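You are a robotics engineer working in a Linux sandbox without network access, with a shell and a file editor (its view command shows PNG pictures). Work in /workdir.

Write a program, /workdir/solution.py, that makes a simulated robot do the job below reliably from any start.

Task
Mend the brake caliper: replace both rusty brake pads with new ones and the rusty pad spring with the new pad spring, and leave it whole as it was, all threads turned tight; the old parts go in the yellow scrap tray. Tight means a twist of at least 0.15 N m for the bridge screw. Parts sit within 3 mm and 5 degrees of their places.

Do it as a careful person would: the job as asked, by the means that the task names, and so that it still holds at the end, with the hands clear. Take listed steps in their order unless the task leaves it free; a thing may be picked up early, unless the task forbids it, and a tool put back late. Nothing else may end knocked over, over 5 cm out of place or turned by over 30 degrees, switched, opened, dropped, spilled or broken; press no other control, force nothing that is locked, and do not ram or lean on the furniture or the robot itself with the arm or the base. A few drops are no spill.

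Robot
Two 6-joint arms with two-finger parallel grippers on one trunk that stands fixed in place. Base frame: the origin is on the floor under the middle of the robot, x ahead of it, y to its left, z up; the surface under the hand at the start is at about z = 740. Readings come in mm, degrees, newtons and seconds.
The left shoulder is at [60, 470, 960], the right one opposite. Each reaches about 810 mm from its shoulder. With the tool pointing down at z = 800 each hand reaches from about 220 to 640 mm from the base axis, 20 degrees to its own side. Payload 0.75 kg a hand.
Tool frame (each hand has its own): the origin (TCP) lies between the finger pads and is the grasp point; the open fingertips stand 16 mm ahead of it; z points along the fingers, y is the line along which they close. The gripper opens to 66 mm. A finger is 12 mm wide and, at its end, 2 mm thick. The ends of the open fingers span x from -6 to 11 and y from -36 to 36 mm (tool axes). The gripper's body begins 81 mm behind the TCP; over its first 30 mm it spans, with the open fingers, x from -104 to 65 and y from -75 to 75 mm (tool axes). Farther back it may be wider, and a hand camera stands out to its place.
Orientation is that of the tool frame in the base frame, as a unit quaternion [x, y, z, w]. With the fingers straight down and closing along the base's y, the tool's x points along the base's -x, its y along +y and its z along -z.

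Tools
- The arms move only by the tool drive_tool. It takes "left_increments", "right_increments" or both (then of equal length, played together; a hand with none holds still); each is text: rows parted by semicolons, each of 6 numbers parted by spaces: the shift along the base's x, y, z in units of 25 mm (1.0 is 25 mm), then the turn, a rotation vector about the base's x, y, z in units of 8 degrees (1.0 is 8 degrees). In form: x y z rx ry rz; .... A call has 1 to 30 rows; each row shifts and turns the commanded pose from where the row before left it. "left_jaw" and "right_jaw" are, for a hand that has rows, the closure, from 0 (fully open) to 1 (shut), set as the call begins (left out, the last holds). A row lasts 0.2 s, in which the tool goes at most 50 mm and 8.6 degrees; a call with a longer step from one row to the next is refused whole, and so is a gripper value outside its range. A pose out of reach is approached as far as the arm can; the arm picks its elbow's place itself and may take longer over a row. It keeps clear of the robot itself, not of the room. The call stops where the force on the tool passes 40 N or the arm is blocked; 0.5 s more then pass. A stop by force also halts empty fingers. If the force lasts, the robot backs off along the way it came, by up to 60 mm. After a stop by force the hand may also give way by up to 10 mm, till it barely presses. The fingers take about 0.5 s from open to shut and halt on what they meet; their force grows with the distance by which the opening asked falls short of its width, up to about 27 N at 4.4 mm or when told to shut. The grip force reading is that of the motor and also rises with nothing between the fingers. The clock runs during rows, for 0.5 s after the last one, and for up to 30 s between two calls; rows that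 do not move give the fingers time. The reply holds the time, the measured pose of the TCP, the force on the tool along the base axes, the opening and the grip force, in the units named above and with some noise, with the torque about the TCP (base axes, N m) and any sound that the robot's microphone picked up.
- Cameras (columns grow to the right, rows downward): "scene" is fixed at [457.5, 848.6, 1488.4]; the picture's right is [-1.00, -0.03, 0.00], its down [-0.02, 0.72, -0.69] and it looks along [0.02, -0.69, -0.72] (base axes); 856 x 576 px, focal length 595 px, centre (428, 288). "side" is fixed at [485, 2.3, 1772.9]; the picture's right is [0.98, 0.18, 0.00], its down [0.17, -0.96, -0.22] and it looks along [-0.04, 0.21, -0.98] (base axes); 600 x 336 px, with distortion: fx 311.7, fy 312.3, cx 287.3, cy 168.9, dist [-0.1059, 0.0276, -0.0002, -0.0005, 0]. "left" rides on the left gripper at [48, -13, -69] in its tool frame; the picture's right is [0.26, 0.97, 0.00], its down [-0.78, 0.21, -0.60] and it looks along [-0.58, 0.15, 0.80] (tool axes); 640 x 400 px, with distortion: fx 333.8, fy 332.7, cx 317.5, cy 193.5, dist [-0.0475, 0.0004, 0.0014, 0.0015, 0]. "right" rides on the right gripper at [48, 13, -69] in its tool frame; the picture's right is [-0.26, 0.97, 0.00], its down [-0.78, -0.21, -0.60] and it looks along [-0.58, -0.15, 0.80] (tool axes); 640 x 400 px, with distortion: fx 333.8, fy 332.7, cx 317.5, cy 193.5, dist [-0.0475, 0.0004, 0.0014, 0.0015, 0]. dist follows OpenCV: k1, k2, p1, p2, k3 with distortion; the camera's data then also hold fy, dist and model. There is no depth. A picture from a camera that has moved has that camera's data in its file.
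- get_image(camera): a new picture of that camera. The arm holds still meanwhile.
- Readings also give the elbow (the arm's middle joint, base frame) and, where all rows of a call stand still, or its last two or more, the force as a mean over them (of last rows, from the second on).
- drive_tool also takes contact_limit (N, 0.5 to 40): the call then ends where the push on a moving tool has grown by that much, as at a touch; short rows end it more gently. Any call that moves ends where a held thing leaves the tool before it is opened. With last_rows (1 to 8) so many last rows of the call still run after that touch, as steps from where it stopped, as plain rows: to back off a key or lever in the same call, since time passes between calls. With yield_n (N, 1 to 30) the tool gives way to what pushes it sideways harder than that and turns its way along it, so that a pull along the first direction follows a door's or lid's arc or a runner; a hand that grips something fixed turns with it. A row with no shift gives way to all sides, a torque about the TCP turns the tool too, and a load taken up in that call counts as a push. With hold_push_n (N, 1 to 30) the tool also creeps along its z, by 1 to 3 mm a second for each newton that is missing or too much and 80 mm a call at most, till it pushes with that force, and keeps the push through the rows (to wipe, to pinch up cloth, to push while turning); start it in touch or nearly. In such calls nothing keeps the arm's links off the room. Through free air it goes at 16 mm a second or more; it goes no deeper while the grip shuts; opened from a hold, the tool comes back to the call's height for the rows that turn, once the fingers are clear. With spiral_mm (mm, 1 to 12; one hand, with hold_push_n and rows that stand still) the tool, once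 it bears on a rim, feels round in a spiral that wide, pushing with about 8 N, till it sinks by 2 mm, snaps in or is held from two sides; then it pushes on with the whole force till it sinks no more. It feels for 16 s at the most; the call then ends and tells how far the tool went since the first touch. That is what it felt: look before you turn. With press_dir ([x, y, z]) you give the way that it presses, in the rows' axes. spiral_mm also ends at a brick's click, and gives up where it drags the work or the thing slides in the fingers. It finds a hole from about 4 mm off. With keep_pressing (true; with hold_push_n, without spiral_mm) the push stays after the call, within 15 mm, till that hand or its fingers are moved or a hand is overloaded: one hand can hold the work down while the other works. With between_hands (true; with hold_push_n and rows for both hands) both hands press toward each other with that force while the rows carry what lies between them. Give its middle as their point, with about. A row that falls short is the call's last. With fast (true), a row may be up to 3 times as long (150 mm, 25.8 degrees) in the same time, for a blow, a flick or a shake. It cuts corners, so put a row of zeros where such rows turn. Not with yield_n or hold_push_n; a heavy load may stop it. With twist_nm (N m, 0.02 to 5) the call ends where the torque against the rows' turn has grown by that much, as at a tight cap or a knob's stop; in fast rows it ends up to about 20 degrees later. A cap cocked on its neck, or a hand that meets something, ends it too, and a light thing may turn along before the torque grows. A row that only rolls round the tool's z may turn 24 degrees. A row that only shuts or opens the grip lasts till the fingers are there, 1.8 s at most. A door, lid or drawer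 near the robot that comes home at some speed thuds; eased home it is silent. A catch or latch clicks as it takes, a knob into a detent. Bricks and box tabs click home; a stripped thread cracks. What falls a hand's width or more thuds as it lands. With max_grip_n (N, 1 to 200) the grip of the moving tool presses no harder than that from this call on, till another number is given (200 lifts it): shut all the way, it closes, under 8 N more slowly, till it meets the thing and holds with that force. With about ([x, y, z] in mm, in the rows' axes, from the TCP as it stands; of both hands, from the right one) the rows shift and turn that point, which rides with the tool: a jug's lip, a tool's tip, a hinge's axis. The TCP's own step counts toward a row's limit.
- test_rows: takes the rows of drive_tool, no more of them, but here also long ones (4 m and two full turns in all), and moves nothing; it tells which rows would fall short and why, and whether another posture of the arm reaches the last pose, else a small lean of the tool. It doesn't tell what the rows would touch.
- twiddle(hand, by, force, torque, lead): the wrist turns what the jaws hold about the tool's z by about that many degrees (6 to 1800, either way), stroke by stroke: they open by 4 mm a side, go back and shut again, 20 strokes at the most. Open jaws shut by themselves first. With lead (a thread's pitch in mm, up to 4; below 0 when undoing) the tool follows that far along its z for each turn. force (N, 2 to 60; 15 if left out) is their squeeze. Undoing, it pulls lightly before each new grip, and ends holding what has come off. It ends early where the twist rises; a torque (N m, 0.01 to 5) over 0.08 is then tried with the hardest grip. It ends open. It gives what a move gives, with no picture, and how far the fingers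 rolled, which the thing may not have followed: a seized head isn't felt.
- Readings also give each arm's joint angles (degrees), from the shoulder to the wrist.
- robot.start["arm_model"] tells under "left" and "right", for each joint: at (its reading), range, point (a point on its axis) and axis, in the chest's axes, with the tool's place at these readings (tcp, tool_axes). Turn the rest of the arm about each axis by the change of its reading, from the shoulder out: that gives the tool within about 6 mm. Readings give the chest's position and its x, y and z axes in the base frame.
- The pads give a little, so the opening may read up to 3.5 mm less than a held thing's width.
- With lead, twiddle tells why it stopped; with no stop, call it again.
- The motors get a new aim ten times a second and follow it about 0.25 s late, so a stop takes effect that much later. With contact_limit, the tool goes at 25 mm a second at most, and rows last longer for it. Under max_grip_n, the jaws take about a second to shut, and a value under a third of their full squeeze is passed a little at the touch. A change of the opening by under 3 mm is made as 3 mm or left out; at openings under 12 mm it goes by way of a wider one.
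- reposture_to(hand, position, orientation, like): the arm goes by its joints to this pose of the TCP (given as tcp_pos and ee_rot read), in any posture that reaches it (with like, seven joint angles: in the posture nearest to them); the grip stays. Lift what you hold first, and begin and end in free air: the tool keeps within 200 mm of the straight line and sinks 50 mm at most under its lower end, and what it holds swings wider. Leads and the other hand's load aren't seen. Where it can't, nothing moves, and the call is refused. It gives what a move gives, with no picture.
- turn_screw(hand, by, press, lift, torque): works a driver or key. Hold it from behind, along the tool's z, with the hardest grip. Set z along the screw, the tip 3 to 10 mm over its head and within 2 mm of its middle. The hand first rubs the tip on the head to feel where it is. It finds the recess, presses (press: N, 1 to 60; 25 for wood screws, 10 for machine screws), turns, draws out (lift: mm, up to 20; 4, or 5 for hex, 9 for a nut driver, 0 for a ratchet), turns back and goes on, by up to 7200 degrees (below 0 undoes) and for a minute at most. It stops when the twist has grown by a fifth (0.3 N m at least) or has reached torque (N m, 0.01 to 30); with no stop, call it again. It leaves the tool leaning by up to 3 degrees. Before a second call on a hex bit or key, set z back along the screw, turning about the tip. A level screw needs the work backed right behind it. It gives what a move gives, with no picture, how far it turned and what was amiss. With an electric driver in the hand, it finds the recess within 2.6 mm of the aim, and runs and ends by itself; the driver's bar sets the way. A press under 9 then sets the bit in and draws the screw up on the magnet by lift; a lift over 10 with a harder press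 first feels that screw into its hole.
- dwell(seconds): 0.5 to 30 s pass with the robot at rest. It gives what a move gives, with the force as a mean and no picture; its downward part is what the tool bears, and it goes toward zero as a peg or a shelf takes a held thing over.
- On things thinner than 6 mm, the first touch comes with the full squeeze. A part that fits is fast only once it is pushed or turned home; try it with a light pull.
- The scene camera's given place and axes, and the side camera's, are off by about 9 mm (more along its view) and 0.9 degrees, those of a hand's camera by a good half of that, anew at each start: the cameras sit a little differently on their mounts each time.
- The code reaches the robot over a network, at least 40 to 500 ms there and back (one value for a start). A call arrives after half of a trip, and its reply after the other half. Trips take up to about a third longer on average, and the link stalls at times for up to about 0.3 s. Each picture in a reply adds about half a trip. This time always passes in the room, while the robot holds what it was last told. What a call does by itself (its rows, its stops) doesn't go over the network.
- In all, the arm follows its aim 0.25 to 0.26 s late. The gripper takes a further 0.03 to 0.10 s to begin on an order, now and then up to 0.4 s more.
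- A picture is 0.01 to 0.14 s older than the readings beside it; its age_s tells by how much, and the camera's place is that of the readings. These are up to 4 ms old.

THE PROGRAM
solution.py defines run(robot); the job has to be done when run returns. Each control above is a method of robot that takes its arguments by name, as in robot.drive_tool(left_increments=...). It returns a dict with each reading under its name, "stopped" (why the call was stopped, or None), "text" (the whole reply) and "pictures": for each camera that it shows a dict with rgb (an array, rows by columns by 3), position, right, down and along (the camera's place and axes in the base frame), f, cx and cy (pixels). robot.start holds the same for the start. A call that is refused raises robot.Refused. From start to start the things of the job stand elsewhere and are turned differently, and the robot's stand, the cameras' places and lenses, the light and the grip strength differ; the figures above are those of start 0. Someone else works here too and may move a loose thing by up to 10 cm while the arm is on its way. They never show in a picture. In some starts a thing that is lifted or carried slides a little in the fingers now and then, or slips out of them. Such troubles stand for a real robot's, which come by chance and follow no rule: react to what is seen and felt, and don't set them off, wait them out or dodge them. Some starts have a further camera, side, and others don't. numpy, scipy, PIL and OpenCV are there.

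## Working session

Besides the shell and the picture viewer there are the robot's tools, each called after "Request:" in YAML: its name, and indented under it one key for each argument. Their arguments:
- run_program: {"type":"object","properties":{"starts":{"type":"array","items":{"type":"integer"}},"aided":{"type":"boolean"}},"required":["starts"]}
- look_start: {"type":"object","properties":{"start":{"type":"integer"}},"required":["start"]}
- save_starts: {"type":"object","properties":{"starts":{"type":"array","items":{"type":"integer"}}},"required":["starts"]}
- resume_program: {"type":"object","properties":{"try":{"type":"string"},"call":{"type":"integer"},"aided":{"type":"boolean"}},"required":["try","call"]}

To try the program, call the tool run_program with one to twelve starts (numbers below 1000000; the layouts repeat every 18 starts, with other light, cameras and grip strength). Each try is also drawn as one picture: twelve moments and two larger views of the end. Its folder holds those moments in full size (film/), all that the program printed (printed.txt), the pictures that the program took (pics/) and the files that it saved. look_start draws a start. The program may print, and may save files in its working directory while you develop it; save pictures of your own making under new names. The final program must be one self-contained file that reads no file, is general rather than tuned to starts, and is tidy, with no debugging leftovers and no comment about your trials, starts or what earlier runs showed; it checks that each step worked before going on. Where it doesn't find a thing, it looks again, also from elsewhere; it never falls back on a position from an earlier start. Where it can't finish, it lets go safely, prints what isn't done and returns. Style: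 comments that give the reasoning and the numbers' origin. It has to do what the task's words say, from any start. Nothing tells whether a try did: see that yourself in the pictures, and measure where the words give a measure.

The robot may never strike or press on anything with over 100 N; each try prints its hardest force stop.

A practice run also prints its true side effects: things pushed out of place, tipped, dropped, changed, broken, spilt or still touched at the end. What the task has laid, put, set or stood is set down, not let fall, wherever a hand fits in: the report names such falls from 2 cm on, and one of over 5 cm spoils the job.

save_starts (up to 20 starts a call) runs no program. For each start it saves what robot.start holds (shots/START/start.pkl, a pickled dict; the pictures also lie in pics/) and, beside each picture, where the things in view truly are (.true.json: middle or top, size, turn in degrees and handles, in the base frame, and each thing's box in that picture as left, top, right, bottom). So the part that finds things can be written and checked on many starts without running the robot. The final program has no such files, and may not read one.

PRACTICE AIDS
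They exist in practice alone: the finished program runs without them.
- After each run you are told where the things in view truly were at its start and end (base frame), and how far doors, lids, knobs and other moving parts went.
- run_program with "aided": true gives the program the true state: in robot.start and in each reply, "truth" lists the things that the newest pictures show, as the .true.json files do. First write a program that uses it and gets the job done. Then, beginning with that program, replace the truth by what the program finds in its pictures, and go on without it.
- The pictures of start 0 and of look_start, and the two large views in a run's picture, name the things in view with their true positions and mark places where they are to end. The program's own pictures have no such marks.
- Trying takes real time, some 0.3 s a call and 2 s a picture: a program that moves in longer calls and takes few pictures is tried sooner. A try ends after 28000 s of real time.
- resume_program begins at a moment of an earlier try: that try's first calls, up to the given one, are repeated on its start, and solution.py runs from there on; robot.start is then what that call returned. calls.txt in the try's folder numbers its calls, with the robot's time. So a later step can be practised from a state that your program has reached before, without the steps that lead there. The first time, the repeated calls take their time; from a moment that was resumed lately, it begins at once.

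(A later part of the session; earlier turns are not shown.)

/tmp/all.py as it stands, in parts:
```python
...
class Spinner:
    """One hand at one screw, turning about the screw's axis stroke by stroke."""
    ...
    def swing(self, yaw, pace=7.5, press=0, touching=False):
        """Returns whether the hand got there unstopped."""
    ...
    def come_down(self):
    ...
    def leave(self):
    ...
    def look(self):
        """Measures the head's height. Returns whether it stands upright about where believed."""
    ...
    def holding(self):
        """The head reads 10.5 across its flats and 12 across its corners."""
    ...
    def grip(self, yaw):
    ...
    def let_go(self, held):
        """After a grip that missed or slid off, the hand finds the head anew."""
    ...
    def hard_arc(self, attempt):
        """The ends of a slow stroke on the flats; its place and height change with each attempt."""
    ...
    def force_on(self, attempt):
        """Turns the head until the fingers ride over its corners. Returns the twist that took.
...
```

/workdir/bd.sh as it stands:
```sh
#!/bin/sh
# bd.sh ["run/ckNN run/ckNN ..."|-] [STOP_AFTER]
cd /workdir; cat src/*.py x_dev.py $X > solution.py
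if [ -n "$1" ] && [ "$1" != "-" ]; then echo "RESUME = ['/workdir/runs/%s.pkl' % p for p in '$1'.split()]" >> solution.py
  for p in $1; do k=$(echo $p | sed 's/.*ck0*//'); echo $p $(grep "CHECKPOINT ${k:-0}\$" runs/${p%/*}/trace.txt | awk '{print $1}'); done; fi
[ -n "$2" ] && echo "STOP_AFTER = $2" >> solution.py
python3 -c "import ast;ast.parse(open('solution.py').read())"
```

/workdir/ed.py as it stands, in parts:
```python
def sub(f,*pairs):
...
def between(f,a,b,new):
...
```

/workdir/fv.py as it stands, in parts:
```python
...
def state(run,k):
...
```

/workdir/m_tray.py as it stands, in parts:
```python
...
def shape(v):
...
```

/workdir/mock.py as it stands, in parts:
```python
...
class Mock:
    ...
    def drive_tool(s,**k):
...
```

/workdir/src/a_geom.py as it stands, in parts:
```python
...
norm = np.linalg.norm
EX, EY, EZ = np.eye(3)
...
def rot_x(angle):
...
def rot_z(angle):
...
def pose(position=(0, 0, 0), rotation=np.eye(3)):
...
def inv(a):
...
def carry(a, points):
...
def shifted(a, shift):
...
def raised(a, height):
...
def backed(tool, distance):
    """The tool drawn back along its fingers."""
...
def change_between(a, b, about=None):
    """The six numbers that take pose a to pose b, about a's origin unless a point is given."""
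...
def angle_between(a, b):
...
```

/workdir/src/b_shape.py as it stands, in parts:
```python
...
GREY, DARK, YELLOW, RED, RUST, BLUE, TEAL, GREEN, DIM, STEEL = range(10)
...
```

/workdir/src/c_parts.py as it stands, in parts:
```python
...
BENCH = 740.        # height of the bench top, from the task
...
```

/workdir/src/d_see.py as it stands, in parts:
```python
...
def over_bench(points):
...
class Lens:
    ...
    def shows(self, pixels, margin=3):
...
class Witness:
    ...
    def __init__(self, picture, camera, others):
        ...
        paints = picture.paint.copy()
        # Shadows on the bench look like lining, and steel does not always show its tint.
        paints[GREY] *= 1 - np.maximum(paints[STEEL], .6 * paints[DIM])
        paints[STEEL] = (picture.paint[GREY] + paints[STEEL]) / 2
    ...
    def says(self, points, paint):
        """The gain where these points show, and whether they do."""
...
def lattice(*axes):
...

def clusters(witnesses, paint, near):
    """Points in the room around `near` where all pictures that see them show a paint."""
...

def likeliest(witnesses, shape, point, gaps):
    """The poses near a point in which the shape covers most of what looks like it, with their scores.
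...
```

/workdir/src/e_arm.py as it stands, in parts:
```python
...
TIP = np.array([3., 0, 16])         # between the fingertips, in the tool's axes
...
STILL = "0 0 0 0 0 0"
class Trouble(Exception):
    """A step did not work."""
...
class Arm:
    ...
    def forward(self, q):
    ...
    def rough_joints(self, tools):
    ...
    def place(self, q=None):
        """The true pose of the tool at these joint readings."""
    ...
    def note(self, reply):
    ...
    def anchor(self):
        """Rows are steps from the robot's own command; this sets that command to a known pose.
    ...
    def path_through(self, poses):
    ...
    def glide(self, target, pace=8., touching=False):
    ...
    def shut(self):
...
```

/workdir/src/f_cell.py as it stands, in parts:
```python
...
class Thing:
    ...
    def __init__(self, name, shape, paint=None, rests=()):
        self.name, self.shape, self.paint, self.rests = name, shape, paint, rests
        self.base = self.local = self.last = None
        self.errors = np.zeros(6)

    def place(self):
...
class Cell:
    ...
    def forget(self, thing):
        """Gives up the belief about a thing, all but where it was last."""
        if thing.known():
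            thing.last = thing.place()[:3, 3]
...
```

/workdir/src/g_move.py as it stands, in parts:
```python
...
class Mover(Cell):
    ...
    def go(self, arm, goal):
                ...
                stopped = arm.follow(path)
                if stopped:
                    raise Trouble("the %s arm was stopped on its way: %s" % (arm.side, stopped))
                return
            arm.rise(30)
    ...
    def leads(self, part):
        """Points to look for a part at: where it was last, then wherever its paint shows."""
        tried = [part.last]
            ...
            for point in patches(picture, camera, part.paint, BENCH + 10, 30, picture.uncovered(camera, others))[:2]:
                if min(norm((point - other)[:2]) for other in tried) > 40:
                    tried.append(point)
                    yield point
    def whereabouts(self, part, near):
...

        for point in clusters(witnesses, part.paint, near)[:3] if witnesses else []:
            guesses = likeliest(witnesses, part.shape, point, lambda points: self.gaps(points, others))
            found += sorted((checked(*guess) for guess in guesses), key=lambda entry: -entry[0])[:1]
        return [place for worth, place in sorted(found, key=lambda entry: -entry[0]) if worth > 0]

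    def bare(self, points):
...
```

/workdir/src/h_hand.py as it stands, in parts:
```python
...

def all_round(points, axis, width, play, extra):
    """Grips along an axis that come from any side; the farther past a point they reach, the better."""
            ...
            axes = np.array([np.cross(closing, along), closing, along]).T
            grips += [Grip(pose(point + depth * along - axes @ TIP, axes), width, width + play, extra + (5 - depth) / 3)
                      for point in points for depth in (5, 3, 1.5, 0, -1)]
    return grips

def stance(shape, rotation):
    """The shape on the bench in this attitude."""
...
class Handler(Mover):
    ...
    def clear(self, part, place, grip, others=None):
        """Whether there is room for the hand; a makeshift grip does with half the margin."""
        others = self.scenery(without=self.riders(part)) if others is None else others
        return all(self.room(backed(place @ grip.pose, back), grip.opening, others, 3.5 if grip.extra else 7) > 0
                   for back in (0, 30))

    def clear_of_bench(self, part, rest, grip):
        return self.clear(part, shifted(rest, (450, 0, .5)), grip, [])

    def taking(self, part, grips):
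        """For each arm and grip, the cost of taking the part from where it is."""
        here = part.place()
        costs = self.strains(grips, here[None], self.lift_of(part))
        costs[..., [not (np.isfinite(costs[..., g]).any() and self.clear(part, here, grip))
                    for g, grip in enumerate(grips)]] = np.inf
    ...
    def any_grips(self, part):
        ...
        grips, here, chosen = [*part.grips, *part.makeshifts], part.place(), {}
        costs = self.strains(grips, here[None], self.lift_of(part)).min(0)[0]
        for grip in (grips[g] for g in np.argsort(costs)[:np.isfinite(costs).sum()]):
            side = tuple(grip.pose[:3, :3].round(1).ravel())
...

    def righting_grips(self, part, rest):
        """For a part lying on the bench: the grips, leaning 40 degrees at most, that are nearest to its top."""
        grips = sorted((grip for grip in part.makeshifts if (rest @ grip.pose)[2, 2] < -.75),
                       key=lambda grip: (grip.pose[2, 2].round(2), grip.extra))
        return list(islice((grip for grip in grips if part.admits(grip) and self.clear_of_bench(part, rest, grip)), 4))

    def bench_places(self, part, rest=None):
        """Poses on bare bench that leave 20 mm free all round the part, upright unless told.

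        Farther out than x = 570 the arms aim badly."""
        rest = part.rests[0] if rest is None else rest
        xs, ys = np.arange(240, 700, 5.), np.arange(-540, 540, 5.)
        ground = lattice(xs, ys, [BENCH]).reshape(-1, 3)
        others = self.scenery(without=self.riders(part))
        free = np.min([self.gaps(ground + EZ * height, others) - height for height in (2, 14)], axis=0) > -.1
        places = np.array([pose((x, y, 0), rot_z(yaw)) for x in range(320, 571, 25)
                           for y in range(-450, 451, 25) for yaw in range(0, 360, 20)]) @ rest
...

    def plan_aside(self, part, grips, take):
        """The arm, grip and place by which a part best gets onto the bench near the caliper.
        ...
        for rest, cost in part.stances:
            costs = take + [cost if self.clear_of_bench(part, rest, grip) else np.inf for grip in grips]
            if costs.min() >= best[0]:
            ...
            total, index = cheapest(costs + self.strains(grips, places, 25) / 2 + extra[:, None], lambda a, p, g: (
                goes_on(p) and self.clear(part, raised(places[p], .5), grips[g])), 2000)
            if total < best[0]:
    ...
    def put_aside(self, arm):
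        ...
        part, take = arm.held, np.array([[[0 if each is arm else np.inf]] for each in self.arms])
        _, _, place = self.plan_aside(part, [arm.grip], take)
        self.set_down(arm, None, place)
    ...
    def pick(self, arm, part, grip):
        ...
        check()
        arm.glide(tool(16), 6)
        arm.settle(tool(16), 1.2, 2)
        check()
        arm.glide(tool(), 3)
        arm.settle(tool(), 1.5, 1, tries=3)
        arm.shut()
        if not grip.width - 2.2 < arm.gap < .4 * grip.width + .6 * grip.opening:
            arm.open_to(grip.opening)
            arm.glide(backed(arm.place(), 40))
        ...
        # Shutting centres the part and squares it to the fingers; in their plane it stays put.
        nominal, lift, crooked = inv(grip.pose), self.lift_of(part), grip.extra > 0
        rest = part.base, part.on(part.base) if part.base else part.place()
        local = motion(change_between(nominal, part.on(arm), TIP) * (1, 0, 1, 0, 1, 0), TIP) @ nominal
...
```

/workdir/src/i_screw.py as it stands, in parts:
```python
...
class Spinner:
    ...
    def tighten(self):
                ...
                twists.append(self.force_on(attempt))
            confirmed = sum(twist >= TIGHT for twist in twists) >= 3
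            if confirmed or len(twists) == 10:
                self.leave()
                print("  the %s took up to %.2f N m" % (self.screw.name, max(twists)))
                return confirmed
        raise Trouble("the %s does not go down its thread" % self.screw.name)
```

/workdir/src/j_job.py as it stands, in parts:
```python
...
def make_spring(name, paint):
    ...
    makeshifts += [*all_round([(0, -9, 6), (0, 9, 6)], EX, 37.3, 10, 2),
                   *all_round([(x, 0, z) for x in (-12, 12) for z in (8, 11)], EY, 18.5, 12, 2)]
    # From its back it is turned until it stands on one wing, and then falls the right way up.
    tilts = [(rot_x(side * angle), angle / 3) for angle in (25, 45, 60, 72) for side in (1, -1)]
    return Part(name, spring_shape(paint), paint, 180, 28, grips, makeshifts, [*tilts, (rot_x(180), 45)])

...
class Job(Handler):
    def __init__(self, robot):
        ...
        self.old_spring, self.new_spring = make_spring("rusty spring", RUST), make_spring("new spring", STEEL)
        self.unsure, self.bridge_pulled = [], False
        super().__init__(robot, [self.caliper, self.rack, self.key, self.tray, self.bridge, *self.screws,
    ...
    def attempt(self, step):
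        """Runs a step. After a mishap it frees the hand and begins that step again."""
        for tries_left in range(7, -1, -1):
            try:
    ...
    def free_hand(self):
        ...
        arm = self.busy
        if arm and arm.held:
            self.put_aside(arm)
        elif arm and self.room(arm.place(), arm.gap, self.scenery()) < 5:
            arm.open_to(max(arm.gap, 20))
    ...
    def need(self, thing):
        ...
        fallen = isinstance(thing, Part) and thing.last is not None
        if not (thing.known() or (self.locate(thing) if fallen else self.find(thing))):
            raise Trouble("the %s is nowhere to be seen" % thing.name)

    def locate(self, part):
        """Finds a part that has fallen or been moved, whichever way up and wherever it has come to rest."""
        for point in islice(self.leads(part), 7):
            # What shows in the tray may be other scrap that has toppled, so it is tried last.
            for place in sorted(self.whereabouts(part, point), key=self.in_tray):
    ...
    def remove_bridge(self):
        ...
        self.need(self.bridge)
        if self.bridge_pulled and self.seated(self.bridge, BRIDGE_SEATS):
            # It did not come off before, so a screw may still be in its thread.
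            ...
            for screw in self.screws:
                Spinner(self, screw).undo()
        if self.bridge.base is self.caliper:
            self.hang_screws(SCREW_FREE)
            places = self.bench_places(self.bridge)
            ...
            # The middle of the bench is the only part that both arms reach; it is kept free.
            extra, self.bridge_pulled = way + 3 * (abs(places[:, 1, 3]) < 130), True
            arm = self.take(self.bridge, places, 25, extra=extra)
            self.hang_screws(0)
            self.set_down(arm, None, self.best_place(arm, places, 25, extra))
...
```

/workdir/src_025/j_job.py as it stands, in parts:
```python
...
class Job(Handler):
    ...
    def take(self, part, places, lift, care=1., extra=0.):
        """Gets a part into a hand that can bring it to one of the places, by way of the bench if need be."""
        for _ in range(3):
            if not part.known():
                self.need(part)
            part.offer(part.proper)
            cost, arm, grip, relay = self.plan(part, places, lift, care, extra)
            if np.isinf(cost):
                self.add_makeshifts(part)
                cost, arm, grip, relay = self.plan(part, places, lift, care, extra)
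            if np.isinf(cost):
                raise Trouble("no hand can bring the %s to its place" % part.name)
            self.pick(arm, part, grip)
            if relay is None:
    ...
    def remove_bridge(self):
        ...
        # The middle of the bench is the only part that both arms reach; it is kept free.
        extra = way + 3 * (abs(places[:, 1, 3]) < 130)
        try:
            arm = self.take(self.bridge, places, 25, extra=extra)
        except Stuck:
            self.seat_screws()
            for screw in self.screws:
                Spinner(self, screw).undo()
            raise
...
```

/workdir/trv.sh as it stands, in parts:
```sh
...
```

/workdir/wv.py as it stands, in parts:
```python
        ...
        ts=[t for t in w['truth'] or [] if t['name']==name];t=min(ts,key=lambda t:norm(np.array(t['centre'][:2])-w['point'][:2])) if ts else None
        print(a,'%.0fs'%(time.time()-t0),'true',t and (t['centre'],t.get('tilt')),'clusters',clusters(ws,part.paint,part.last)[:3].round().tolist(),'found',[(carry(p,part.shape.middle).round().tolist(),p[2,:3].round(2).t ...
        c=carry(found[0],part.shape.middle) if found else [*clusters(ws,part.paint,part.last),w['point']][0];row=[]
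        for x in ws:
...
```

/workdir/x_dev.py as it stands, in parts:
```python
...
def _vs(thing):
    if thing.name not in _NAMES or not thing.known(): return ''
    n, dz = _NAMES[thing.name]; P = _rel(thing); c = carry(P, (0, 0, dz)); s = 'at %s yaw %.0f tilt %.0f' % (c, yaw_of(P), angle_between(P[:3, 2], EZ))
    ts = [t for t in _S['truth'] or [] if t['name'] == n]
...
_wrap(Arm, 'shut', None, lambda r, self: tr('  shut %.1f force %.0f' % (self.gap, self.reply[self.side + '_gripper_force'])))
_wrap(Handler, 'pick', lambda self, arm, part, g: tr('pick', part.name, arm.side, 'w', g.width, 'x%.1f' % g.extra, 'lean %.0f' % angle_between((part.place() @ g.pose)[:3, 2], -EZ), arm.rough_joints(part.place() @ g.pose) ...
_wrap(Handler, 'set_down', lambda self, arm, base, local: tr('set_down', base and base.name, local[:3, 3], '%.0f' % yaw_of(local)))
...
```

```bash
cd /workdir && cat > x_tw.py <<'EOF'

def _yaw(job, screw):
    job.picture('scene'); p = screw.place()[:3, 3]
    t = min((t for t in _S['truth'] if t['name'] == 'bridge screw'), key=lambda t: norm(np.array(t['centre'][:2]) - p[:2]))
    return t['yaw']
def _exp(job):
    for screw in job.screws:
        s = Spinner(job, screw); arm = s.arm; s.come_down(); s.look()
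        log = [('start', _yaw(job, screw))]
        for k in range(3): log.append(('slow %.2f' % s.force_on(k), _yaw(job, screw)))
        for pace, fast in ((8, False), (23, False), (23, True), (60, True)):
            if s.lean and (pace > 8 and not fast or pace > 25): continue
            for k in range(3):
                last, first = s.hard_arc(k)
                ok = s.grip(first)
                if ok:
                    yaws = np.linspace(first, last, int(abs(first - last) / pace) + 2)
                    tools = [arm.forward(q) for q in arm.path_through([s.tool(y) for y in yaws])]
                    rows = ';'.join(' '.join('%.5f' % x for x in change_between(a, b) / (25, 25, 25, 8, 8, 8)) for a, b in zip(tools, tools[1:]))
                    try:
                        r = job.robot.drive_tool(**{arm.side + '_increments': rows + ';' + STILL}, fast=fast); arm.note(r); arm.aim = arm.joints + arm.sag; arm.anchor(); s.yaw = last
                    except job.robot.Refused as e: print('  ', e)
                g = arm.gap; s.let_go(s.holding())
                log.append(('p%d%s g%.0f' % (pace, 'F' * fast, g), _yaw(job, screw)))
        if not s.lean:
            s.flats = 0; s.swing(s.middle); arm.settle(s.tool(s.middle), 1.5, 1)
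            r = job.robot.twiddle(hand=arm.side, by=120, force=60, torque=.6); print('  ', r['text'][:300].replace('\n', '|')); arm.note(r); arm.aim = arm.joints + arm.sag; arm.anchor()
            log.append(('twiddle', _yaw(job, screw))); arm.open_to(24)
        print('  ', s.lean, log); s.leave()
Job.steps = lambda self: (_S.update(k=1), [('exp', lambda: _exp(self))])[1]
EOF
X=x_tw.py ./bd.sh 032_start15/ck01
```

```text
032_start15/ck01 74
```

Request:
resume_program:
  try: "032_start15"
  call: 74
  aided: true

```text
start 15: the program ran to its end; ended at 742 s after 391 calls; force stops 0; side effects: none; picture: runs/033_start15/film.png
truly, at the start (base frame, mm): new brake pad middle [548.0, -160.0, 776.0], turned -90.0 degrees; new brake pad middle [602.0, -160.0, 776.0], turned -90.0 degrees; new pad spring middle [456.0, -286.0, 746.0], turned 57.0 degrees; pad bridge middle [525.0, 100.0, 844.0], turned -90.0 degrees; bridge screw middle [525.0, 156.0, 843.0], turned -90.0 degrees; bridge screw middle [525.0, 44.0, 843.0], turned -90.0 degrees; rusty brake pad middle [506.0, 100.0, 816.0], turned -90.0 degrees; rusty brake pad middle [544.0, 100.0, 816.0], turned 90.0 degrees; rusty pad spring middle [525.0, 100.0, 836.0], turned -90.0 degrees; scrap top [535.0, 380.0, 744.0], turned -88.0 degrees; green t-handle hex key middle [370.0, -214.0, 800.0], turned -180.0 degrees
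truly, at the end (base frame, mm): new brake pad middle [548.0, -160.0, 776.0], turned -90.0 degrees; new brake pad middle [602.0, -160.0, 776.0], turned -90.0 degrees; new pad spring middle [456.0, -286.0, 746.0], turned 57.0 degrees; pad bridge middle [525.0, 100.0, 844.0], turned -90.0 degrees; bridge screw middle [525.0, 156.0, 843.0], turned -105.0 degrees; bridge screw middle [525.0, 44.0, 843.0], turned -95.0 degrees; rusty brake pad middle [506.0, 100.0, 816.0], turned -90.0 degrees; rusty brake pad middle [544.0, 100.0, 816.0], turned 90.0 degrees; rusty pad spring middle [525.0, 100.0, 836.0], turned -90.0 degrees; scrap top [535.0, 380.0, 744.0], turned -88.0 degrees; green t-handle hex key middle [370.0, -214.0, 800.0], turned -180.0 degrees; yellow scrap tray middle [535.0, 380.0, 760.0], turned -88.0 degrees
resume 032_start15/ck01.pkl 1.5
285 484s    row 1 steps farther than a row can; nothing moved
291 490s    row 1 steps farther than a row can; nothing moved
296 496s    row 1 steps farther than a row can; nothing moved
302 508s    time: 508.4|left_tcp_pos: [523.8, 159.5, 870.4]|left_ee_rot: [0.976, 0.215, -0.02, -0.008]|left_wrist_force: [12.9, -8.7, 2.5]|left_mean force: [10.95, -7.72, 2.41]|left_moment: [0.27, 0.24, 0.02]|left_finger_gap: 19.7|left_gripper_force: 0.0|left_joint angles: [33.5, 50.1, 0.0, 47.0, 1.0, 85.2, -12
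305 511s    0 [('start', -90.0), ('slow 0.14', -96.0), ('slow 0.17', -97.0), ('slow 0.14', -98.0), ('p8 g0', -98.0), ('p8 g12', -98.0), ('p8 g0', -105.0), ('p23 g0', -105.0), ('p23 g0', -105.0), ('p23 g0', -105.0), ('p23F g0', -105.0), ('p23F g0', -105.0), ('p23F g0', -105.0), ('p60F g12', -105.0), ('p60F g12', -105.0), ('p60F g11', -105.0), ('twiddle', -105.0)]
461 729s    30 [('start', -90.0), ('slow 0.00', -93.0), ('slow 0.18', -95.0), ('slow 0.00', -94.0), ('p8 g0', -95.0), ('p8 g0', -95.0), ('p8 g0', -95.0), ('p23F g11', -95.0), ('p23F g11', -95.0), ('p23F g0', -95.0)]
462 731s The caliper is mended.
calls 464 pics 48 sim 742s real 258s cpu 22s
```

```bash
cd /workdir && cat > x_tw.py <<'EOF'

def _yaw(job, screw):
    job.picture('scene'); p = screw.place()[:3, 3]
    t = min((t for t in _S['truth'] if t['name'] == 'bridge screw'), key=lambda t: norm(np.array(t['centre'][:2]) - p[:2]))
    return t['yaw']
def _scan(job, s, first, last, n, grip=True):
    arm = s.arm; s.flats = 0; s.swing(first - np.sign(last - first) * 4); s.swing(first)
    if grip: s.grip(first)
    out = []
    for y in np.linspace(first, last, n + 1)[1:]:
        s.swing(y, 3.1, touching=True); m = arm.reply[arm.side + '_moment'][2]
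        out.append('%.2f' % m + (':%d:%.1f' % (_yaw(job, s.screw), arm.gap) if grip else ''))
        if arm.gap < 9: break
    print('  ', 'grip' if grip else 'idle', first, last, ' '.join(out)); s.let_go(not grip or s.holding())
def _exp(job):
    for screw, sense in zip(job.screws, (1, -1)):
        s = Spinner(job, screw); s.come_down(); s.look(); print('   start', _yaw(job, screw))
        for sg in (sense, -sense):
            _scan(job, s, -20 * sg, 20 * sg, 6, False); _scan(job, s, -20 * sg, 20 * sg, 16)
        _scan(job, s, 20, -40, 20)
        s.leave()
Job.steps = lambda self: (_S.update(k=1), [('exp', lambda: _exp(self))])[1]
EOF
X=x_tw.py ./bd.sh 032_start0/ck01
```

```text
032_start0/ck01 77
```

Request:
resume_program:
  try: "032_start0"
  call: 77
  aided: true

```text
start 0: the program ran to its end; ended at 534 s after 315 calls; force stops 0; side effects: none; picture: runs/034_start0/film.png
truly, at the start (base frame, mm): new brake pad middle [498.0, -110.0, 776.0], turned -90.0 degrees; new brake pad middle [552.0, -110.0, 776.0], turned -90.0 degrees; new pad spring middle [417.0, -27.0, 746.0], turned 41.0 degrees; pad bridge middle [475.0, 150.0, 844.0], turned -90.0 degrees; bridge screw middle [475.0, 206.0, 843.0], turned -90.0 degrees; bridge screw middle [475.0, 94.0, 843.0], turned -90.0 degrees; rusty brake pad middle [456.0, 150.0, 816.0], turned -90.0 degrees; rusty brake pad middle [493.0, 150.0, 816.0], turned 90.0 degrees; rusty pad spring middle [475.0, 150.0, 836.0], turned -90.0 degrees; scrap top [485.0, 430.0, 744.0], turned -88.0 degrees; green t-handle hex key middle [320.0, -164.0, 800.0], turned -180.0 degrees; yellow scrap tray middle [485.0, 430.0, 760.0], turned -88.0 degrees
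truly, at the end (base frame, mm): new brake pad middle [498.0, -110.0, 776.0], turned -90.0 degrees; new brake pad middle [552.0, -110.0, 776.0], turned -90.0 degrees; new pad spring middle [417.0, -27.0, 746.0], turned 41.0 degrees; pad bridge middle [475.0, 150.0, 844.0], turned -90.0 degrees; bridge screw middle [475.0, 206.0, 843.0], turned -98.0 degrees; bridge screw middle [475.0, 94.0, 843.0], turned -101.0 degrees; rusty brake pad middle [456.0, 150.0, 816.0], turned -90.0 degrees; rusty brake pad middle [493.0, 150.0, 816.0], turned 90.0 degrees; rusty pad spring middle [475.0, 150.0, 836.0], turned -90.0 degrees; scrap top [485.0, 430.0, 744.0], turned -88.0 degrees; green t-handle hex key middle [320.0, -164.0, 800.0], turned -180.0 degrees; yellow scrap tray middle [485.0, 430.0, 760.0], turned -88.0 degrees
resume 032_start0/ck01.pkl 1.6
88 222s    start -90.0
96 236s    idle -20 20 0.00 -0.04 -0.06 0.03 0.07 0.03
135 271s    grip -20 20 -0.13:-84:10.7 0.05:-81:10.7 -0.01:-78:10.5 0.00:-75:10.5 -0.02:-73:10.5 -0.08:-70:10.5 -0.04:-68:10.5 0.00:-65:10.5 0.00:-62:10.5 0.03:-60:10.5 -0.03:-57:10.5 -0.09:-55:10.5 0.05:-52:10.5 -0.03:-49:10.5 -0.03:-47:10.5 -0.05:-44:10.5
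145 285s    idle 20 -20 -0.07 0.00 0.00 0.06 0.03 -0.02
183 319s    grip 20 -20 0.08:-47:10.7 0.03:-49:10.7 0.00:-52:10.7 0.06:-54:10.7 0.01:-57:10.7 -0.01:-59:10.7 -0.01:-62:10.5 -0.03:-64:10.5 0.05:-66:10.5 0.00:-69:10.5 0.07:-71:10.5 0.05:-73:10.5 0.02:-76:10.5 -0.05:-78:10.5 0.11:-80:10.5 0.07:-83:10.5
230 362s    grip 20 -40 0.07:-85:12.0 0.14:-88:12.0 0.18:-90:12.0 0.04:-91:12.0 0.12:-91:12.0 0.12:-92:12.0 0.14:-92:12.0 0.09:-92:12.0 0.13:-92:11.8 -0.02:-92:11.8 0.04:-92:11.5 0.01:-92:11.3 0.03:-92:11.1 -0.06:-92:10.9 -0.01:-92:10.7 0.08:-92:10.5 0.19:-92:10.5 0.12:-94:10.7 0.24:-96:10.7 0.24:-98:10.7
243 380s    start -90.0
251 393s    idle 20 -20 -0.02 0.03 0.00 0.00 0.01 0.01
289 427s    grip 20 -20 0.16:-90:12.0 0.14:-91:12.0 0.12:-91:12.0 0.10:-92:12.0 0.12:-92:12.0 0.12:-92:12.0 0.02:-92:11.8 0.07:-92:11.8 0.05:-92:11.5 -0.02:-92:11.3 -0.05:-92:11.1 -0.05:-92:10.9 -0.09:-92:10.7 -0.04:-91:10.7 0.02:-91:10.5 0.12:-92:10.5
299 442s    idle -20 20 -0.01 -0.01 0.03 -0.05 0.00 -0.03
338 477s    grip -20 20 -0.15:-91:10.5 -0.08:-89:10.5 -0.10:-86:10.5 -0.08:-84:10.5 -0.05:-81:10.7 -0.06:-79:10.7 -0.09:-77:10.7 -0.05:-74:10.7 0.01:-71:10.7 0.00:-69:10.5 -0.09:-66:10.5 0.03:-64:10.5 -0.08:-61:10.5 -0.10:-58:10.5 -0.02:-56:10.5 0.02:-53:10.5
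386 519s    grip 20 -40 -0.01:-56:10.5 0.06:-59:10.5 0.08:-62:10.5 0.03:-65:10.5 -0.01:-68:10.5 0.02:-71:10.5 0.03:-74:10.5 0.09:-77:10.5 0.07:-80:10.5 0.08:-82:10.5 0.13:-85:10.5 0.12:-88:10.5 0.12:-90:10.5 0.12:-92:10.5 0.16:-95:10.5 0.25:-97:10.7 0.21:-98:10.7 0.19:-100:10.7 0.28:-100:10.9 0.22:-101:11.1
389 523s The caliper is mended.
calls 391 pics 112 sim 534s real 280s cpu 39s
```

```bash
cd /workdir && ./trv.sh 032_start14 478 512 140 | grep -v settle; echo; ./trv.sh 032_start14 695 725 140 | grep -v settle; echo; ./trv.sh 032_start15 590 640 140 | grep -v "settle\|pad ok"; ./trv.sh 032_start15 690 775 140 | grep -v "settle"
```

```text
 479 971 pick rusty pad left w 4.5 x0.0 lean 5 [-51. 60. 50. -7. 68. 59.] at [-128.3 122.7 32.9] y-20 t0 ERR [1.7 -0.3 -26.1] y0 t1
 485 993 #89 p68 l rusty pad NO 43/0.59 d 0.0/0.0 at [-128.3 122.7 32.9] y-20 t0 ERR [-0.3 -0.3 0.9] y0 t0
 488 996 #90 p69 l rusty pad ok 40/0.74 d 6.6/1.3 at [-134.4 124.6 32.9] y-19 t0 ERR [-6.4 1.6 0.9] y1 t0
 492 1000 #91 p70 l rusty pad NO 23/0.25 d 0.0/0.0 at [-134.4 124.6 32.9] y-19 t0 ERR [-6.4 1.6 0.9] y1 t0
 492 1000 ## the rusty pad is not where it was; trying again
 492 1000 whereabouts rusty pad [393.1 28.8 772.]
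 505 1027 wit#0 [398.7 26.3 770.5] up [0. -0. 1.]
 508 1039 #92 p74 l rusty pad ok 81/0.95 d 1.0/0.3 at [-127.9 122.3 32.9] y-20 t0 ERR [0.1 -0.7 0.9] y-0 t0
 511 1045 #93 p75 l rusty pad ok 115/1.00 d 1.2/0.2 at [-128.2 122.6 32.6] y-20 t0 ERR [-0.2 -0.4 0.6] y-0 t0
 511 1045 located True None [0. -0. 1.] at [-128.2 122.6 32.6] y-20 t0 ERR [-0.2 -0.4 0.6] y-0 t0

 697 1358 #152 p112 r new pad ok 61/0.97 d 1.2/0.4 at [18.1 0.2 75.7] y180 t0 ERR [0.1 0.2 -0.3] y-0 t0
 697 1358 ## fit the new spring
 697 1358 pick new spring right w 20 x0.0 lean 15 [56. 44. 94. -26. 40. 89.] at [-176.7 -52.9 7.1] y160 t0 ERR [1.3 -0.9 1.1] y-0 t0
 702 1371 #153 p113 r new spring ok 136/0.97 d 0.7/0.1 at [-176.4 -52.7 6.9] y160 t0 ERR [1.6 -0.7 0.9] y-0 t0
 705 1374 #154 p114 r new spring NO 69/0.39 d 0.0/0.0 at [-176.4 -52.7 6.9] y160 t0 ERR [-10.4 4.3 0.9] y-0 t0
 705 1374 ## the new spring is not where it was; trying again
 705 1374 whereabouts new spring [350.2 -148.7 739.8]
 718 1404 wit#1 [421. -177.5 739.3] up [0. 0. 1.]
 720 1418 #155 p118 r new spring ok 138/0.97 d 0.4/0.5 at [-105.2 -81.3 6.7] y-12 t0 ERR [1.8 -0.3 0.7] y-1 t0
 722 1422 #156 p119 r new spring ok 133/0.99 d 0.6/0.5 at [-105.4 -81. 6.8] y-12 t0 ERR [1.6 -0. 0.8] y-1 t0
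 722 1422 located True None [0. -0. 1.] at [-105.4 -81. 6.8] y-12 t0 ERR [1.6 -0. 0.8] y-1 t0
 722 1422 pick new spring right w 20 x0.0 lean 20 [48. 46. 92. -34. 35. 79.] at [-105.4 -81. 6.8] y-12 t0 ERR [1.6 -0. 0.8] y-1 t0

 607 1228 shut 4.6 force 22
 608 1231 REPLY drive_tool stopped in row 8 (left hand): the held thing left the tool; the commanded pose is now the measured one | stopped 
 609 1232 ## the new pad slipped out of the fingers; trying again
 609 1232 whereabouts new pad [421.2 -72. 800.9]
 622 1258 wit#0 [416. -67.2 770.7] up [-0. 0. 1.]
 628 1276 located True None [-0. 0. 1.] at [-112.5 -166. 32.7] y-118 t0 ERR [0.5 -1. 0.7] y0 t0
 628 1276 pick new pad left w 4.5 x0.0 lean 30 [-61. 62. 51. 23. 45. 134.] at [-112.5 -166. 32.7] y-118 t0 ERR [0.5 -1. 0.7] y0 t0
 638 1293 shut 4.6 force 22
 692 1400 #154 p113 r new spring NO 23/0.15 d 0.0/0.0 at [-134.9 -169.6 37.7] y-60 t1 ERR [-0.9 0.4 4.7] y2 t24
 692 1400 #155 p113 r new spring ok 144/0.81 d 0.0/0.0 at [-134.8 -169.8 33.6] y-58 t25 ERR [-0.8 0.2 0.6] y4 t24
 692 1400 refit [1. 0.4 4.5 -12. 22.3 0.7] gap 18.3
 694 1407 REPLY drive_tool stopped in row 7 (right hand): the held thing left the tool; the commanded pose is now the measured one | stopped
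 695 1408 ## the new spring slipped out of the fingers; trying again
 695 1408 whereabouts new spring [394.4 -77.3 754.5]
 708 1438 wit#1 [415.6 -84.3 741.5] up [0. -0. 1.]
 710 1454 #156 p117 r new spring ok 133/0.94 d 1.0/1.3 at [-111.9 -182.6 7.4] y-122 t1 ERR [1.1 0.4 -1.6] y-0 t3
 712 1458 #157 p118 r new spring ok 129/0.91 d 1.4/1.0 at [-112.4 -182.5 7.9] y-122 t2 ERR [0.6 0.5 -1.1] y-0 t3
 712 1458 located True None [0. -0. 1.] at [-112.4 -182.5 7.9] y-122 t2 ERR [0.6 0.5 -1.1] y-0 t3
 712 1458 pick new spring right w 20 x0.0 lean 2 [46. 61. 58. 5. 62. -14.] at [-112.4 -182.5 7.9] y-122 t2 ERR [0.6 0.5 -1.1] y-0 t3
 716 1464 #158 p119 r new spring ok 136/0.96 d 0.6/0.1 at [-112.5 -182.6 8.2] y-122 t2 ERR [0.5 0.4 -0.8] y-0 t3
 718 1466 #159 p120 r new spring NO 15/0.09 d 0.0/0.0 at [-112.5 -182.6 8.2] y-122 t2 ERR [5.5 -53.6 1.2] y-0 t0
 718 1466 ## the new spring is not where it was; trying again
 718 1466 whereabouts new spring [415.7 -84. 740.8]
 731 1493 wit#2 [408.8 0.6 738.9] up [0. 0. 1.] [527. 4.4 803.7] up [-0.4 0.9 -0.2] [328.5 0.9 893.8] up [0.3 0.9 -0.4]
 734 1512 #160 p124 r new spring ok 141/0.97 d 1.2/0.7 at [-120.6 -98.6 7.] y56 t0 ERR [1.4 -0.6 1.] y0 t0
 736 1516 #161 p125 r new spring ok 142/0.97 d 0.9/0.3 at [-120.9 -98.2 6.9] y56 t0 ERR [1.1 -0.2 0.9] y0 t0
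 736 1516 located True None [-0. 0. 1.] at [-120.9 -98.2 6.9] y56 t0 ERR [1.1 -0.2 0.9] y0 t0
 736 1516 pick new spring right w 20 x0.0 lean 10 [53. 65. 51. 3. 54. -5.] at [-120.9 -98.2 6.9] y56 t0 ERR [1.1 -0.2 0.9] y0 t0
 740 1523 #162 p126 r new spring ok 143/0.97 d 0.1/0.2 at [-121. -98.2 6.9] y56 t0 ERR [1. -0.2 0.9] y0 t0
 742 1525 #163 p127 r new spring ok 171/0.96 d 0.3/0.2 at [-121.1 -98.2 6.8] y56 t0 ERR [0.9 -0.2 0.8] y0 t0
 744 1526 #164 p128 r new spring ok 134/0.87 d 0.1/0.1 at [-121.1 -98.2 6.9] y56 t0 ERR [0.9 -0.2 0.9] y0 t0
 746 1530 shut 19.7 force 22
 748 1532 #165 p129 r new spring ok 144/0.89 d 0.8/0.8 at [-121.6 -98.1 33.6] y56 t1 ERR [0.4 -0.1 0.6] y-1 t0
 748 1532 set_down None [395. -75. 740.] 120
 751 1541 #166 p130 r new spring NO 74/0.45 d 0.0/0.0 at [-137.5 -159. 41.5] y120 t2 ERR [0.5 -1. 2.5] y2 t13
 751 1541 #167 p130 r new spring ok 122/0.82 d 0.0/0.0 at [-138.1 -158.2 39.7] y119 t12 ERR [-0.1 -0.2 0.7] y1 t13
 751 1541 refit [-1. -0. 1.9 3. -10.2 1.5] gap 18.6
 753 1546 REPLY drive_tool stopped in row 1 (right hand): the held thing left the tool; the commanded pose is now the measured one | stopped
 754 1547 ## the new spring slipped out of the fingers; trying again
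 754 1547 whereabouts new spring [400.5 -79. 751.1]
 767 1576 wit#3 [379.1 -57.1 741.6] up [0.1 -0. 1.] [593.6 -289. 863.2] up [-0.8 0.6 0.1] [560.8 -247.8 900.8] up [0.8 0.6 0.]
 769 1592 #168 p134 r new spring ok 133/0.98 d 1.2/2.6 at [-149.4 -155.2 8.] y-63 t3 ERR [1.6 0.8 -1.] y-0 t4
 771 1595 #169 p135 r new spring ok 123/0.88 d 0.7/0.5 at [-149.7 -155. 8.1] y-63 t3 ERR [1.3 1. -0.9] y-0 t4
 771 1595 located True None [0. -0. 1.] at [-149.7 -155. 8.1] y-63 t3 ERR [1.3 1. -0.9] y-0 t4
 771 1595 pick new spring left w 20 x0.0 lean 23 [-57. 64. 56. -7. 40. 12.] at [-149.7 -155. 8.1] y-63 t3 ERR [1.3 1. -0.9] y-0 t4
```

```bash
cd /workdir && cat > /tmp/e1.py <<'EOF'
import sys; sys.path.insert(0,'/workdir')
from ed import *
H='src/h_hand.py'; J='src/j_job.py'; G='src/g_move.py'; D='src/d_see.py'; F='src/f_cell.py'; I='src/i_screw.py'
sub(H,'def all_round(points, axis, width, play, extra):','def all_round(points, axis, width, play, extra, depths=(5, 3, 1.5, 0, -1)):',
'''            grips += [Grip(pose(point + depth * along - axes @ TIP, axes), width, width + play, extra + (5 - depth) / 3)
                      for point in points for depth in (5, 3, 1.5, 0, -1)]''',
'''            grips += [Grip(pose(point + depth * along - axes @ TIP, axes), width, width + play,
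                           extra + (depths[0] - depth) / 3) for point in points for depth in depths]''',
'''        """Whether there is room for the hand; a makeshift grip does with half the margin."""''',
'''        """Whether there is room for the hand to come and to shut; a makeshift grip does with half the margin."""''',
'''        return all(self.room(backed(place @ grip.pose, back), grip.opening, others, 3.5 if grip.extra else 7) > 0
                   for back in (0, 30))

    def clear_of_bench(self, part, rest, grip):
        return self.clear(part, shifted(rest, (450, 0, .5)), grip, [])
''','''        return all(self.room(backed(place @ grip.pose, back), gap, others, 3.5 if grip.extra else 7) > 0
                   for back, gap in ((0, grip.opening), (30, grip.opening), (0, grip.width)))

    def clear_of_bench(self, part, rest, grip, drop=.5):
        return self.clear(part, shifted(rest, (450, 0, drop)), grip, [])
''',
'''        """The worst strain''' if False else '''        here = part.place()
        costs = self.strains(grips, here[None], self.lift_of(part))
''','''        here = part.place()
        costs = self.strains(grips, here[None], self.lift_of(part)) + blindness(here, grips)
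''',
'''        costs = self.strains(grips, here[None], self.lift_of(part)).min(0)[0]
''','''        costs = self.strains(grips, here[None], self.lift_of(part)).min(0)[0] + blindness(here, grips)
''',
'''def stance(shape, rotation):''','''def blindness(place, grips):
    """A cost for grips that lean so far to the camera's side that it sees a part only edge-on."""
    low = -np.array([place[2, :3] @ grip.pose[:3, 0] for grip in grips])
    return np.where(low < .73, 10 * (low - .5).clip(0), np.inf)


def stance(shape, rotation):''')
between(H,'    def righting_grips(self, part, rest):','    def bench_places(','''    def righting_grips(self, part, rest):
        """For a part lying on the bench: a few grips by which it can be set up, leaning least."""
        grips, ups = part.makeshifts, [up for up, _ in part.stances if up[2, 2] > .1]
        drops = -(np.array([rest, *ups])[:, None] @ np.array([grip.pose for grip in grips]))[..., 2, 2]
        leans = np.degrees(np.arccos(drops.clip(-1, 1)))
        costs = ((leans[0] ** 2 + leans[1:] ** 2) / 500 + [grip.extra for grip in grips] + blindness(rest, grips)
                 + np.where((leans[0] < 55) & (leans[1:] < 65), 0, np.inf))
        chosen = {}
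        for u, g in zip(*np.unravel_index(np.argsort(costs, axis=None)[:np.isfinite(costs).sum()], costs.shape)):
            side, grip = tuple(grips[g].pose[:3, :3].round(1).ravel()), grips[g]
            if len(chosen) < 4 and side not in chosen and all(
                    self.clear_of_bench(part, each, grip) for each in (rest, ups[u])) and part.admits(grip):
                chosen[side] = grip
        return list(chosen.values())

''')
sub(H,'''    def plan_aside(self, part, grips, take):''','''    def plan_aside(self, part, grips, take, drop=.5):''',
'''[cost if self.clear_of_bench(part, rest, grip) else np.inf for grip in grips]''','''[cost if self.clear_of_bench(part, rest, grip, drop) else np.inf for grip in grips]''',
'''self.clear(part, raised(places[p], .5), grips[g])), 2000)''','''self.clear(part, raised(places[p], drop), grips[g])), 2000)''',
'''self.plan_aside(part, [arm.grip], take)''','''self.plan_aside(part, [arm.grip], take, 5)''',
'''        arm.glide(tool(16), 6)
        arm.settle(tool(16), 1.2, 2)
        check()
        arm.glide(tool(), 3)
        arm.settle(tool(), 1.5, 1, tries=3)
        arm.shut()
        if not grip.width - 2.2 < arm.gap < .4 * grip.width + .6 * grip.opening:
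''','''        for _ in range(3):
            arm.glide(tool(16), 6)
            arm.settle(tool(16), 1.2, 2)
            check()
            arm.glide(tool(), 3)
            arm.settle(tool(), 1.5, 1, tries=2)
            if norm(arm.miss(tool())[:3]) < 3.5:    # else a finger has come down on top of something
                break
        arm.shut()
        if not -2.2 < arm.gap - grip.width < (.6 * (grip.opening - grip.width) if grip.extra else 3):
''',
'''        nominal, lift, crooked = inv(grip.pose), self.lift_of(part), grip.extra > 0
''','''        nominal, lift, crooked, part.doubted = inv(grip.pose), self.lift_of(part), grip.extra > 0, False
''')
sub(F,'''        self.base = self.local = self.last = None
''','''        self.base = self.local = self.last = None
        self.doubted = False    # whether its place is only a search's guess
''','''        """Gives up the belief about a thing, all but where it was last."""
        if thing.known():''','''        """Gives up the belief about a thing, all but where it last was for sure."""
        if thing.known() and not thing.doubted:''')
sub(G,'''                if stopped:
                    raise Trouble("the %s arm was stopped on its way''','''                if stopped:
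                    arm.rise(40)
                    raise Trouble("the %s arm was stopped on its way''',
'''        """Points to look for a part at: where it was last, then wherever its paint shows."""''',
'''        """Points to look for a part at: where it was last, then wherever its paint shows near there."""''',
'''                if min(norm((point - other)[:2]) for other in tried) > 40:
''','''                apart = [norm((point - other)[:2]) for other in tried]
                if min(apart) > 40 and apart[0] < 420:
''',
'''        for point in clusters(witnesses, part.paint, near)[:3] if witnesses else []:
            guesses = likeliest(witnesses, part.shape, point, lambda points: self.gaps(points, others))
            found += sorted((checked(*guess) for guess in guesses), key=lambda entry: -entry[0])[:1]
        return [place for worth, place in sorted(found, key=lambda entry: -entry[0]) if worth > 0]
''','''        def gaps(points):
            return self.gaps(points, others)

        for point in clusters(witnesses, part.paint, near, gaps)[:3] if witnesses else []:
            guesses = likeliest(witnesses, part.shape, point, gaps)
            found += sorted((checked(*guess) for guess in guesses), key=lambda entry: -entry[0])[:1]
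        return [place for worth, place in sorted(found, key=lambda entry: -entry[0])
                if worth > 0 and gaps(carry(place, part.shape.spots)).min() < 9]
''')
sub(D,'''        # Shadows on the bench look like lining, and steel does not always show its tint.
''','''        # Shadows on the bench look like lining; steel may glare, and does not always show its tint.
        glare = np.clip((picture.rgb.min(2) - 235) / 12, 0, 1)
        paints[STEEL] = np.maximum(paints[STEEL], glare)
''')
between(D,'def clusters(','def likeliest(','''def clusters(witnesses, paint, near, gaps):
    """Points around `near`, on or just over something, where the pictures agree on a paint."""
    span = np.arange(-210, 211, 6.)
    points = lattice(near[0] + span, near[1] + span, BENCH + np.arange(2, 170, 6.))
    gains, shown = zip(*(witness.says(points, paint) for witness in witnesses))
    ranked = np.sort(np.where(shown, gains, 1).clip(0), axis=0)
    agreed = (.85 * ranked[0] + .15 * ranked[-len(ranked) // 2] * (np.sum(shown, axis=0) > 2))
    agreed *= (np.sum(shown, axis=0) >= min(2, len(witnesses))) & over_bench(points)
    agreed[agreed > .02] *= gaps(points[agreed > .02]) < 35
    mass = ndimage.gaussian_filter(agreed, 2) / (1 + (norm((points - near)[..., :2], axis=-1) / 200) ** 2)
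    peaks = (mass == ndimage.maximum_filter(mass, 11)) & (mass > max(.01, .2 * mass.max()))
    return points[peaks][np.argsort(-mass[peaks])]


''')
sub(J,'''                   *all_round([(x, 0, z) for x in (-12, 12) for z in (8, 11)], EY, 18.5, 12, 2)]
    # From its back it is turned until it stands on one wing, and then falls the right way up.
    tilts = [(rot_x(side * angle), angle / 3) for angle in (25, 45, 60, 72) for side in (1, -1)]
''','''                   *all_round([(x, 0, z) for x in (-12, 12) for z in (8, 11)], EY, 18.5, 12, 2),
                   *all_round([(0, -29, .4), (0, 29, .4)], EX, 37.3, 10, 3, (8, 5))]
    # From its back it is taken by one wing and turned until it stands on the other, past upright;
    # let go, it tips over the right way up.
    tilts = [(rot_x(side * angle), angle / 3) for angle in (25, 45, 60, 67, 74) for side in (1, -1)]
''','(rot_x(180), 45)]','(rot_x(180), 50)]',
'range(7, -1, -1)','range(11, -1, -1)',
'''        if arm and arm.held:
            self.put_aside(arm)
        elif''','''        if arm and arm.held:
            self.put_aside(arm)
        elif''',
'''        if not (thing.known() or (self.locate(thing) if fallen else self.find(thing))):
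''','''        if not (thing.known() or (fallen and self.locate(thing)) or self.find(thing, 6 if fallen else 30)):
''',
'''        for point in islice(self.leads(part), 7):
''','''        part.doubted = True
        for point in islice(self.leads(part), 5):
''',
'''            extra, self.bridge_pulled = way + 3 * (abs(places[:, 1, 3]) < 130), True
            arm = self.take(self.bridge, places, 25, extra=extra)
''','''            extra = way + 3 * (abs(places[:, 1, 3]) < 130)
            try:
                arm = self.take(self.bridge, places, 25, extra=extra)
            except Stuck:
                self.bridge_stuck = True
                raise
''','if self.bridge_pulled and self.seated(self.bridge, BRIDGE_SEATS):','if self.bridge_stuck and self.seated(self.bridge, BRIDGE_SEATS):',
'''                Spinner(self, screw).undo()
        if self.bridge.base''','''                Spinner(self, screw).undo()
        self.bridge_stuck = False
        if self.bridge.base''',
'self.unsure, self.bridge_pulled = [], False','self.unsure, self.bridge_stuck = [], False')
sub(I,'''            confirmed = sum(twist >= TIGHT for twist in twists) >= 3
            if confirmed or len(twists) == 10:
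                self.leave()
                print("  the %s took up to %.2f N m" % (self.screw.name, max(twists)))
                return confirmed
''','''            if sum(twist >= TIGHT for twist in twists) == 3 or len(twists) == 12:
                self.leave()
                print("  the %s took up to %.2f N m" % (self.screw.name, max(twists)))
                return max(twists) >= TIGHT
''')
sub('wv.py','clusters(ws,part.paint,part.last)[:3]','clusters(ws,part.paint,part.last,lambda p:job.gaps(p,job.scenery()))[:3]','[*clusters(ws,part.paint,part.last),w','[*clusters(ws,part.paint,part.last,lambda p:job.gaps(p,job.scenery())),w')
EOF
python3 /tmp/e1.py && ./bd.sh && python3 wv.py 032_start0:0 032_start0:3 032_start2:0 032_start15:0 032_start15:1 032_start15:2 032_start15:3 032_start14:1 029_start7:0 028_start1:3 028_start1:2 028_start4:1 028_start9:0 028_start1:1 028_start4:0 | sed 's/\.0\b//g' | cut -c1-230
cat > t_flip.py <<'EOF'
from fv import *
job,p,arm,thing,f=state('032_start2',191);job.floor=BENCH;sp=job.new_spring
t0=time.time();rest=sp.stances[-1][0]
for g in job.righting_grips(sp,rest): print(g.pose[:3,2].round(2),carry(g.pose,TIP).round(),g.width,g.extra)
print(time.time()-t0);pad=job.new_pads[0]
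for k in (1,2):
  for g in job.righting_grips(pad,pad.stances[k][0]): print(k,g.pose[:3,2].round(2),carry(g.pose,TIP).round(),g.width,g.extra)
print(time.time()-t0)
for xy,yaw in (((420,-125),180),((625,-220),76),((350,-100),40),((600,150),0),((370,50),90)):
    job.put(sp,None,pose((*xy,0),rot_z(yaw))@rest,SURE)
    for k in range(3):
        t0=time.time()
        try:
            gr=job.any_grips(sp);a,g,pl=job.plan_aside(sp,gr,job.taking(sp,gr))
        except Trouble as e: print(xy,e);break
        print(xy,a.side,'tip',carry(g.pose,TIP).round(),'lean %.0f'%angle_between((sp.place()@g.pose)[:3,2],-EZ),'->',pl[:2,3],'tilt %.0f'%angle_between(pl[:3,2],EZ),'lean %.0f'%angle_between((pl@g.pose)[:3,2],-EZ),a.rough_joints(pl@g.pose).round(),'%.0fs'%(time.time()-t0))
        if pl[2,2]>0: break
        job.put(sp,None,pl,SURE)
EOF
python3 t_flip.py
```

```text
032_start0:0 3s true ([416, -23, 746], 0) clusters [[403, -28, 742]] found [([411, -25, 746], [0.01, -0.01, 1])]
032_start0:3 0s true ([416, -23, 746], 0) clusters [] found []
032_start2:0 9s true ([620, -222, 746], 180) clusters [[621, -236, 742], [687, -380, 742], [777, -404, 742]] found [([625, -220, 747], [-0.02, -0.01, -1]), ([688, -376, 770], [0.04, 0.56, 0.83]), ([669, -393, 757], [-0.45, -0.35, 
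032_start15:0 2s true ([412, -65, 772], 0) clusters [[415, -60, 760]] found [([416, -67, 771], [-0, 0.01, 1])]
032_start15:1 3s true ([412, -83, 749], 3) clusters [[412, -83, 742]] found [([416, -84, 747], [0.03, -0.04, 1])]
032_start15:2 7s true ([403, 2, 746], 0) clusters [[404, -0, 742], [524, 12, 796]] found [([409, 0, 745], [0.01, 0.01, 1]), ([522, 8, 801], [0.45, -0.87, -0.19])]
032_start15:3 3s true ([374, -56, 749], 4) clusters [[376, -61, 742]] found [([379, -57, 748], [-0.08, 0.03, 1])]
032_start14:1 4s true ([418, -181, 746], 0) clusters [[416, -191, 742]] found [([421, -177, 746], [0.02, 0, 1])]
029_start7:0 4s true ([483, 50, 843], 51) clusters [[503, 26, 850]] found [([485, 49, 841], [0.7, -0.29, 0.65])]
028_start1:3 11s true ([456, -2, 746], 180) clusters [[469, -11, 742], [247, 85, 808], [427, -65, 754]] found [([456, -5, 746], [0.01, 0, -1]), ([457, -6, 746], [-0, 0, -1]), ([246, 102, 790], [-0.55, -0.83, -0.08])]
028_start1:2 4s true ([596, -138, 746], 0) clusters [[598, -149, 742]] found [([596, -141, 747], [0.01, 0.02, 1])]
028_start4:1 3s true ([457, -212, 759], 17) clusters [[473, -209, 760]] found [([462, -214, 759], [0.16, 0.24, 0.96])]
028_start9:0 2s true ([364, -231, 748], 92) clusters [[375, -236, 742]] found [([359, -232, 747], [-1, 0, -0.06])]
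028_start1:1 2s true ([371, -315, 749], 93) clusters [[372, -314, 742]] found [([369, -319, 748], [-1, -0.06, -0.05])]
028_start4:0 2s true ([395, -211, 747], 90) clusters [[403, -198, 742]] found [([401, -213, 746], [-1, 0.02, 0])]
0.12890124320983887
1 [ 0.77  0.   -0.64] [-1.  0. 18.] 27.5 1.0
1 [ 0.77  0.   -0.64] [-1.  0. 21.] 27.5 1.0
2 [-0.87  0.   -0.5 ] [-5.  0. 21.] 27.5 2.666666666666667
2 [-0.87  0.   -0.5 ] [-5.  0. 24.] 27.5 2.666666666666667
2 [-0.77  0.   -0.64] [-4.  0. 22.] 27.5 3.0
0.3922867774963379
(420, -125) right tip [ 0. -7.  8.] lean 40 -> [ 445. -100.] tilt 74 lean 66 [  24.   64.   72.   72.   70. -133.] 3s
(625, -220) right tip [ 0. -9.  6.] lean 40 -> [ 445. -100.] tilt 74 lean 66 [  24.   64.   72.   71.   70. -133.] 1s
(350, -100) right tip [ 0. 24.  7.] lean 40 -> [370. -75.] tilt 74 lean 66 [  30.   55.   89.   79.   64. -141.] 3s
(600, 150) left tip [  0. -26.   8.] lean 20 -> [345. 100.] tilt 180 lean 20 [-61.  63.  57.  13.  75.  44.] 1s
(600, 150) left tip [ 0. -9. 11.] lean 0 -> [345. 100.] tilt 180 lean 0 [-52.  53.  75.  -3.  53.  -1.] 2s
(600, 150) left tip [ 0. -9. 11.] lean 0 -> [345. 100.] tilt 180 lean 0 [-52.  53.  75.  -3.  53.  -1.] 1s
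(370, 50) left tip [ 0.  9. 11.] lean 0 -> [345.  50.] tilt 180 lean 0 [-55.  60.  61.  -3.  60.  -4.] 2s
(370, 50) left tip [ 0.  9. 11.] lean 0 -> [345.  50.] tilt 180 lean 0 [-55.  60.  61.  -3.  60.  -4.] 2s
(370, 50) left tip [ 0.  9. 11.] lean 0 -> [345.  50.] tilt 180 lean 0 [-55.  60.  61.  -3.  60.  -4.] 2s
```

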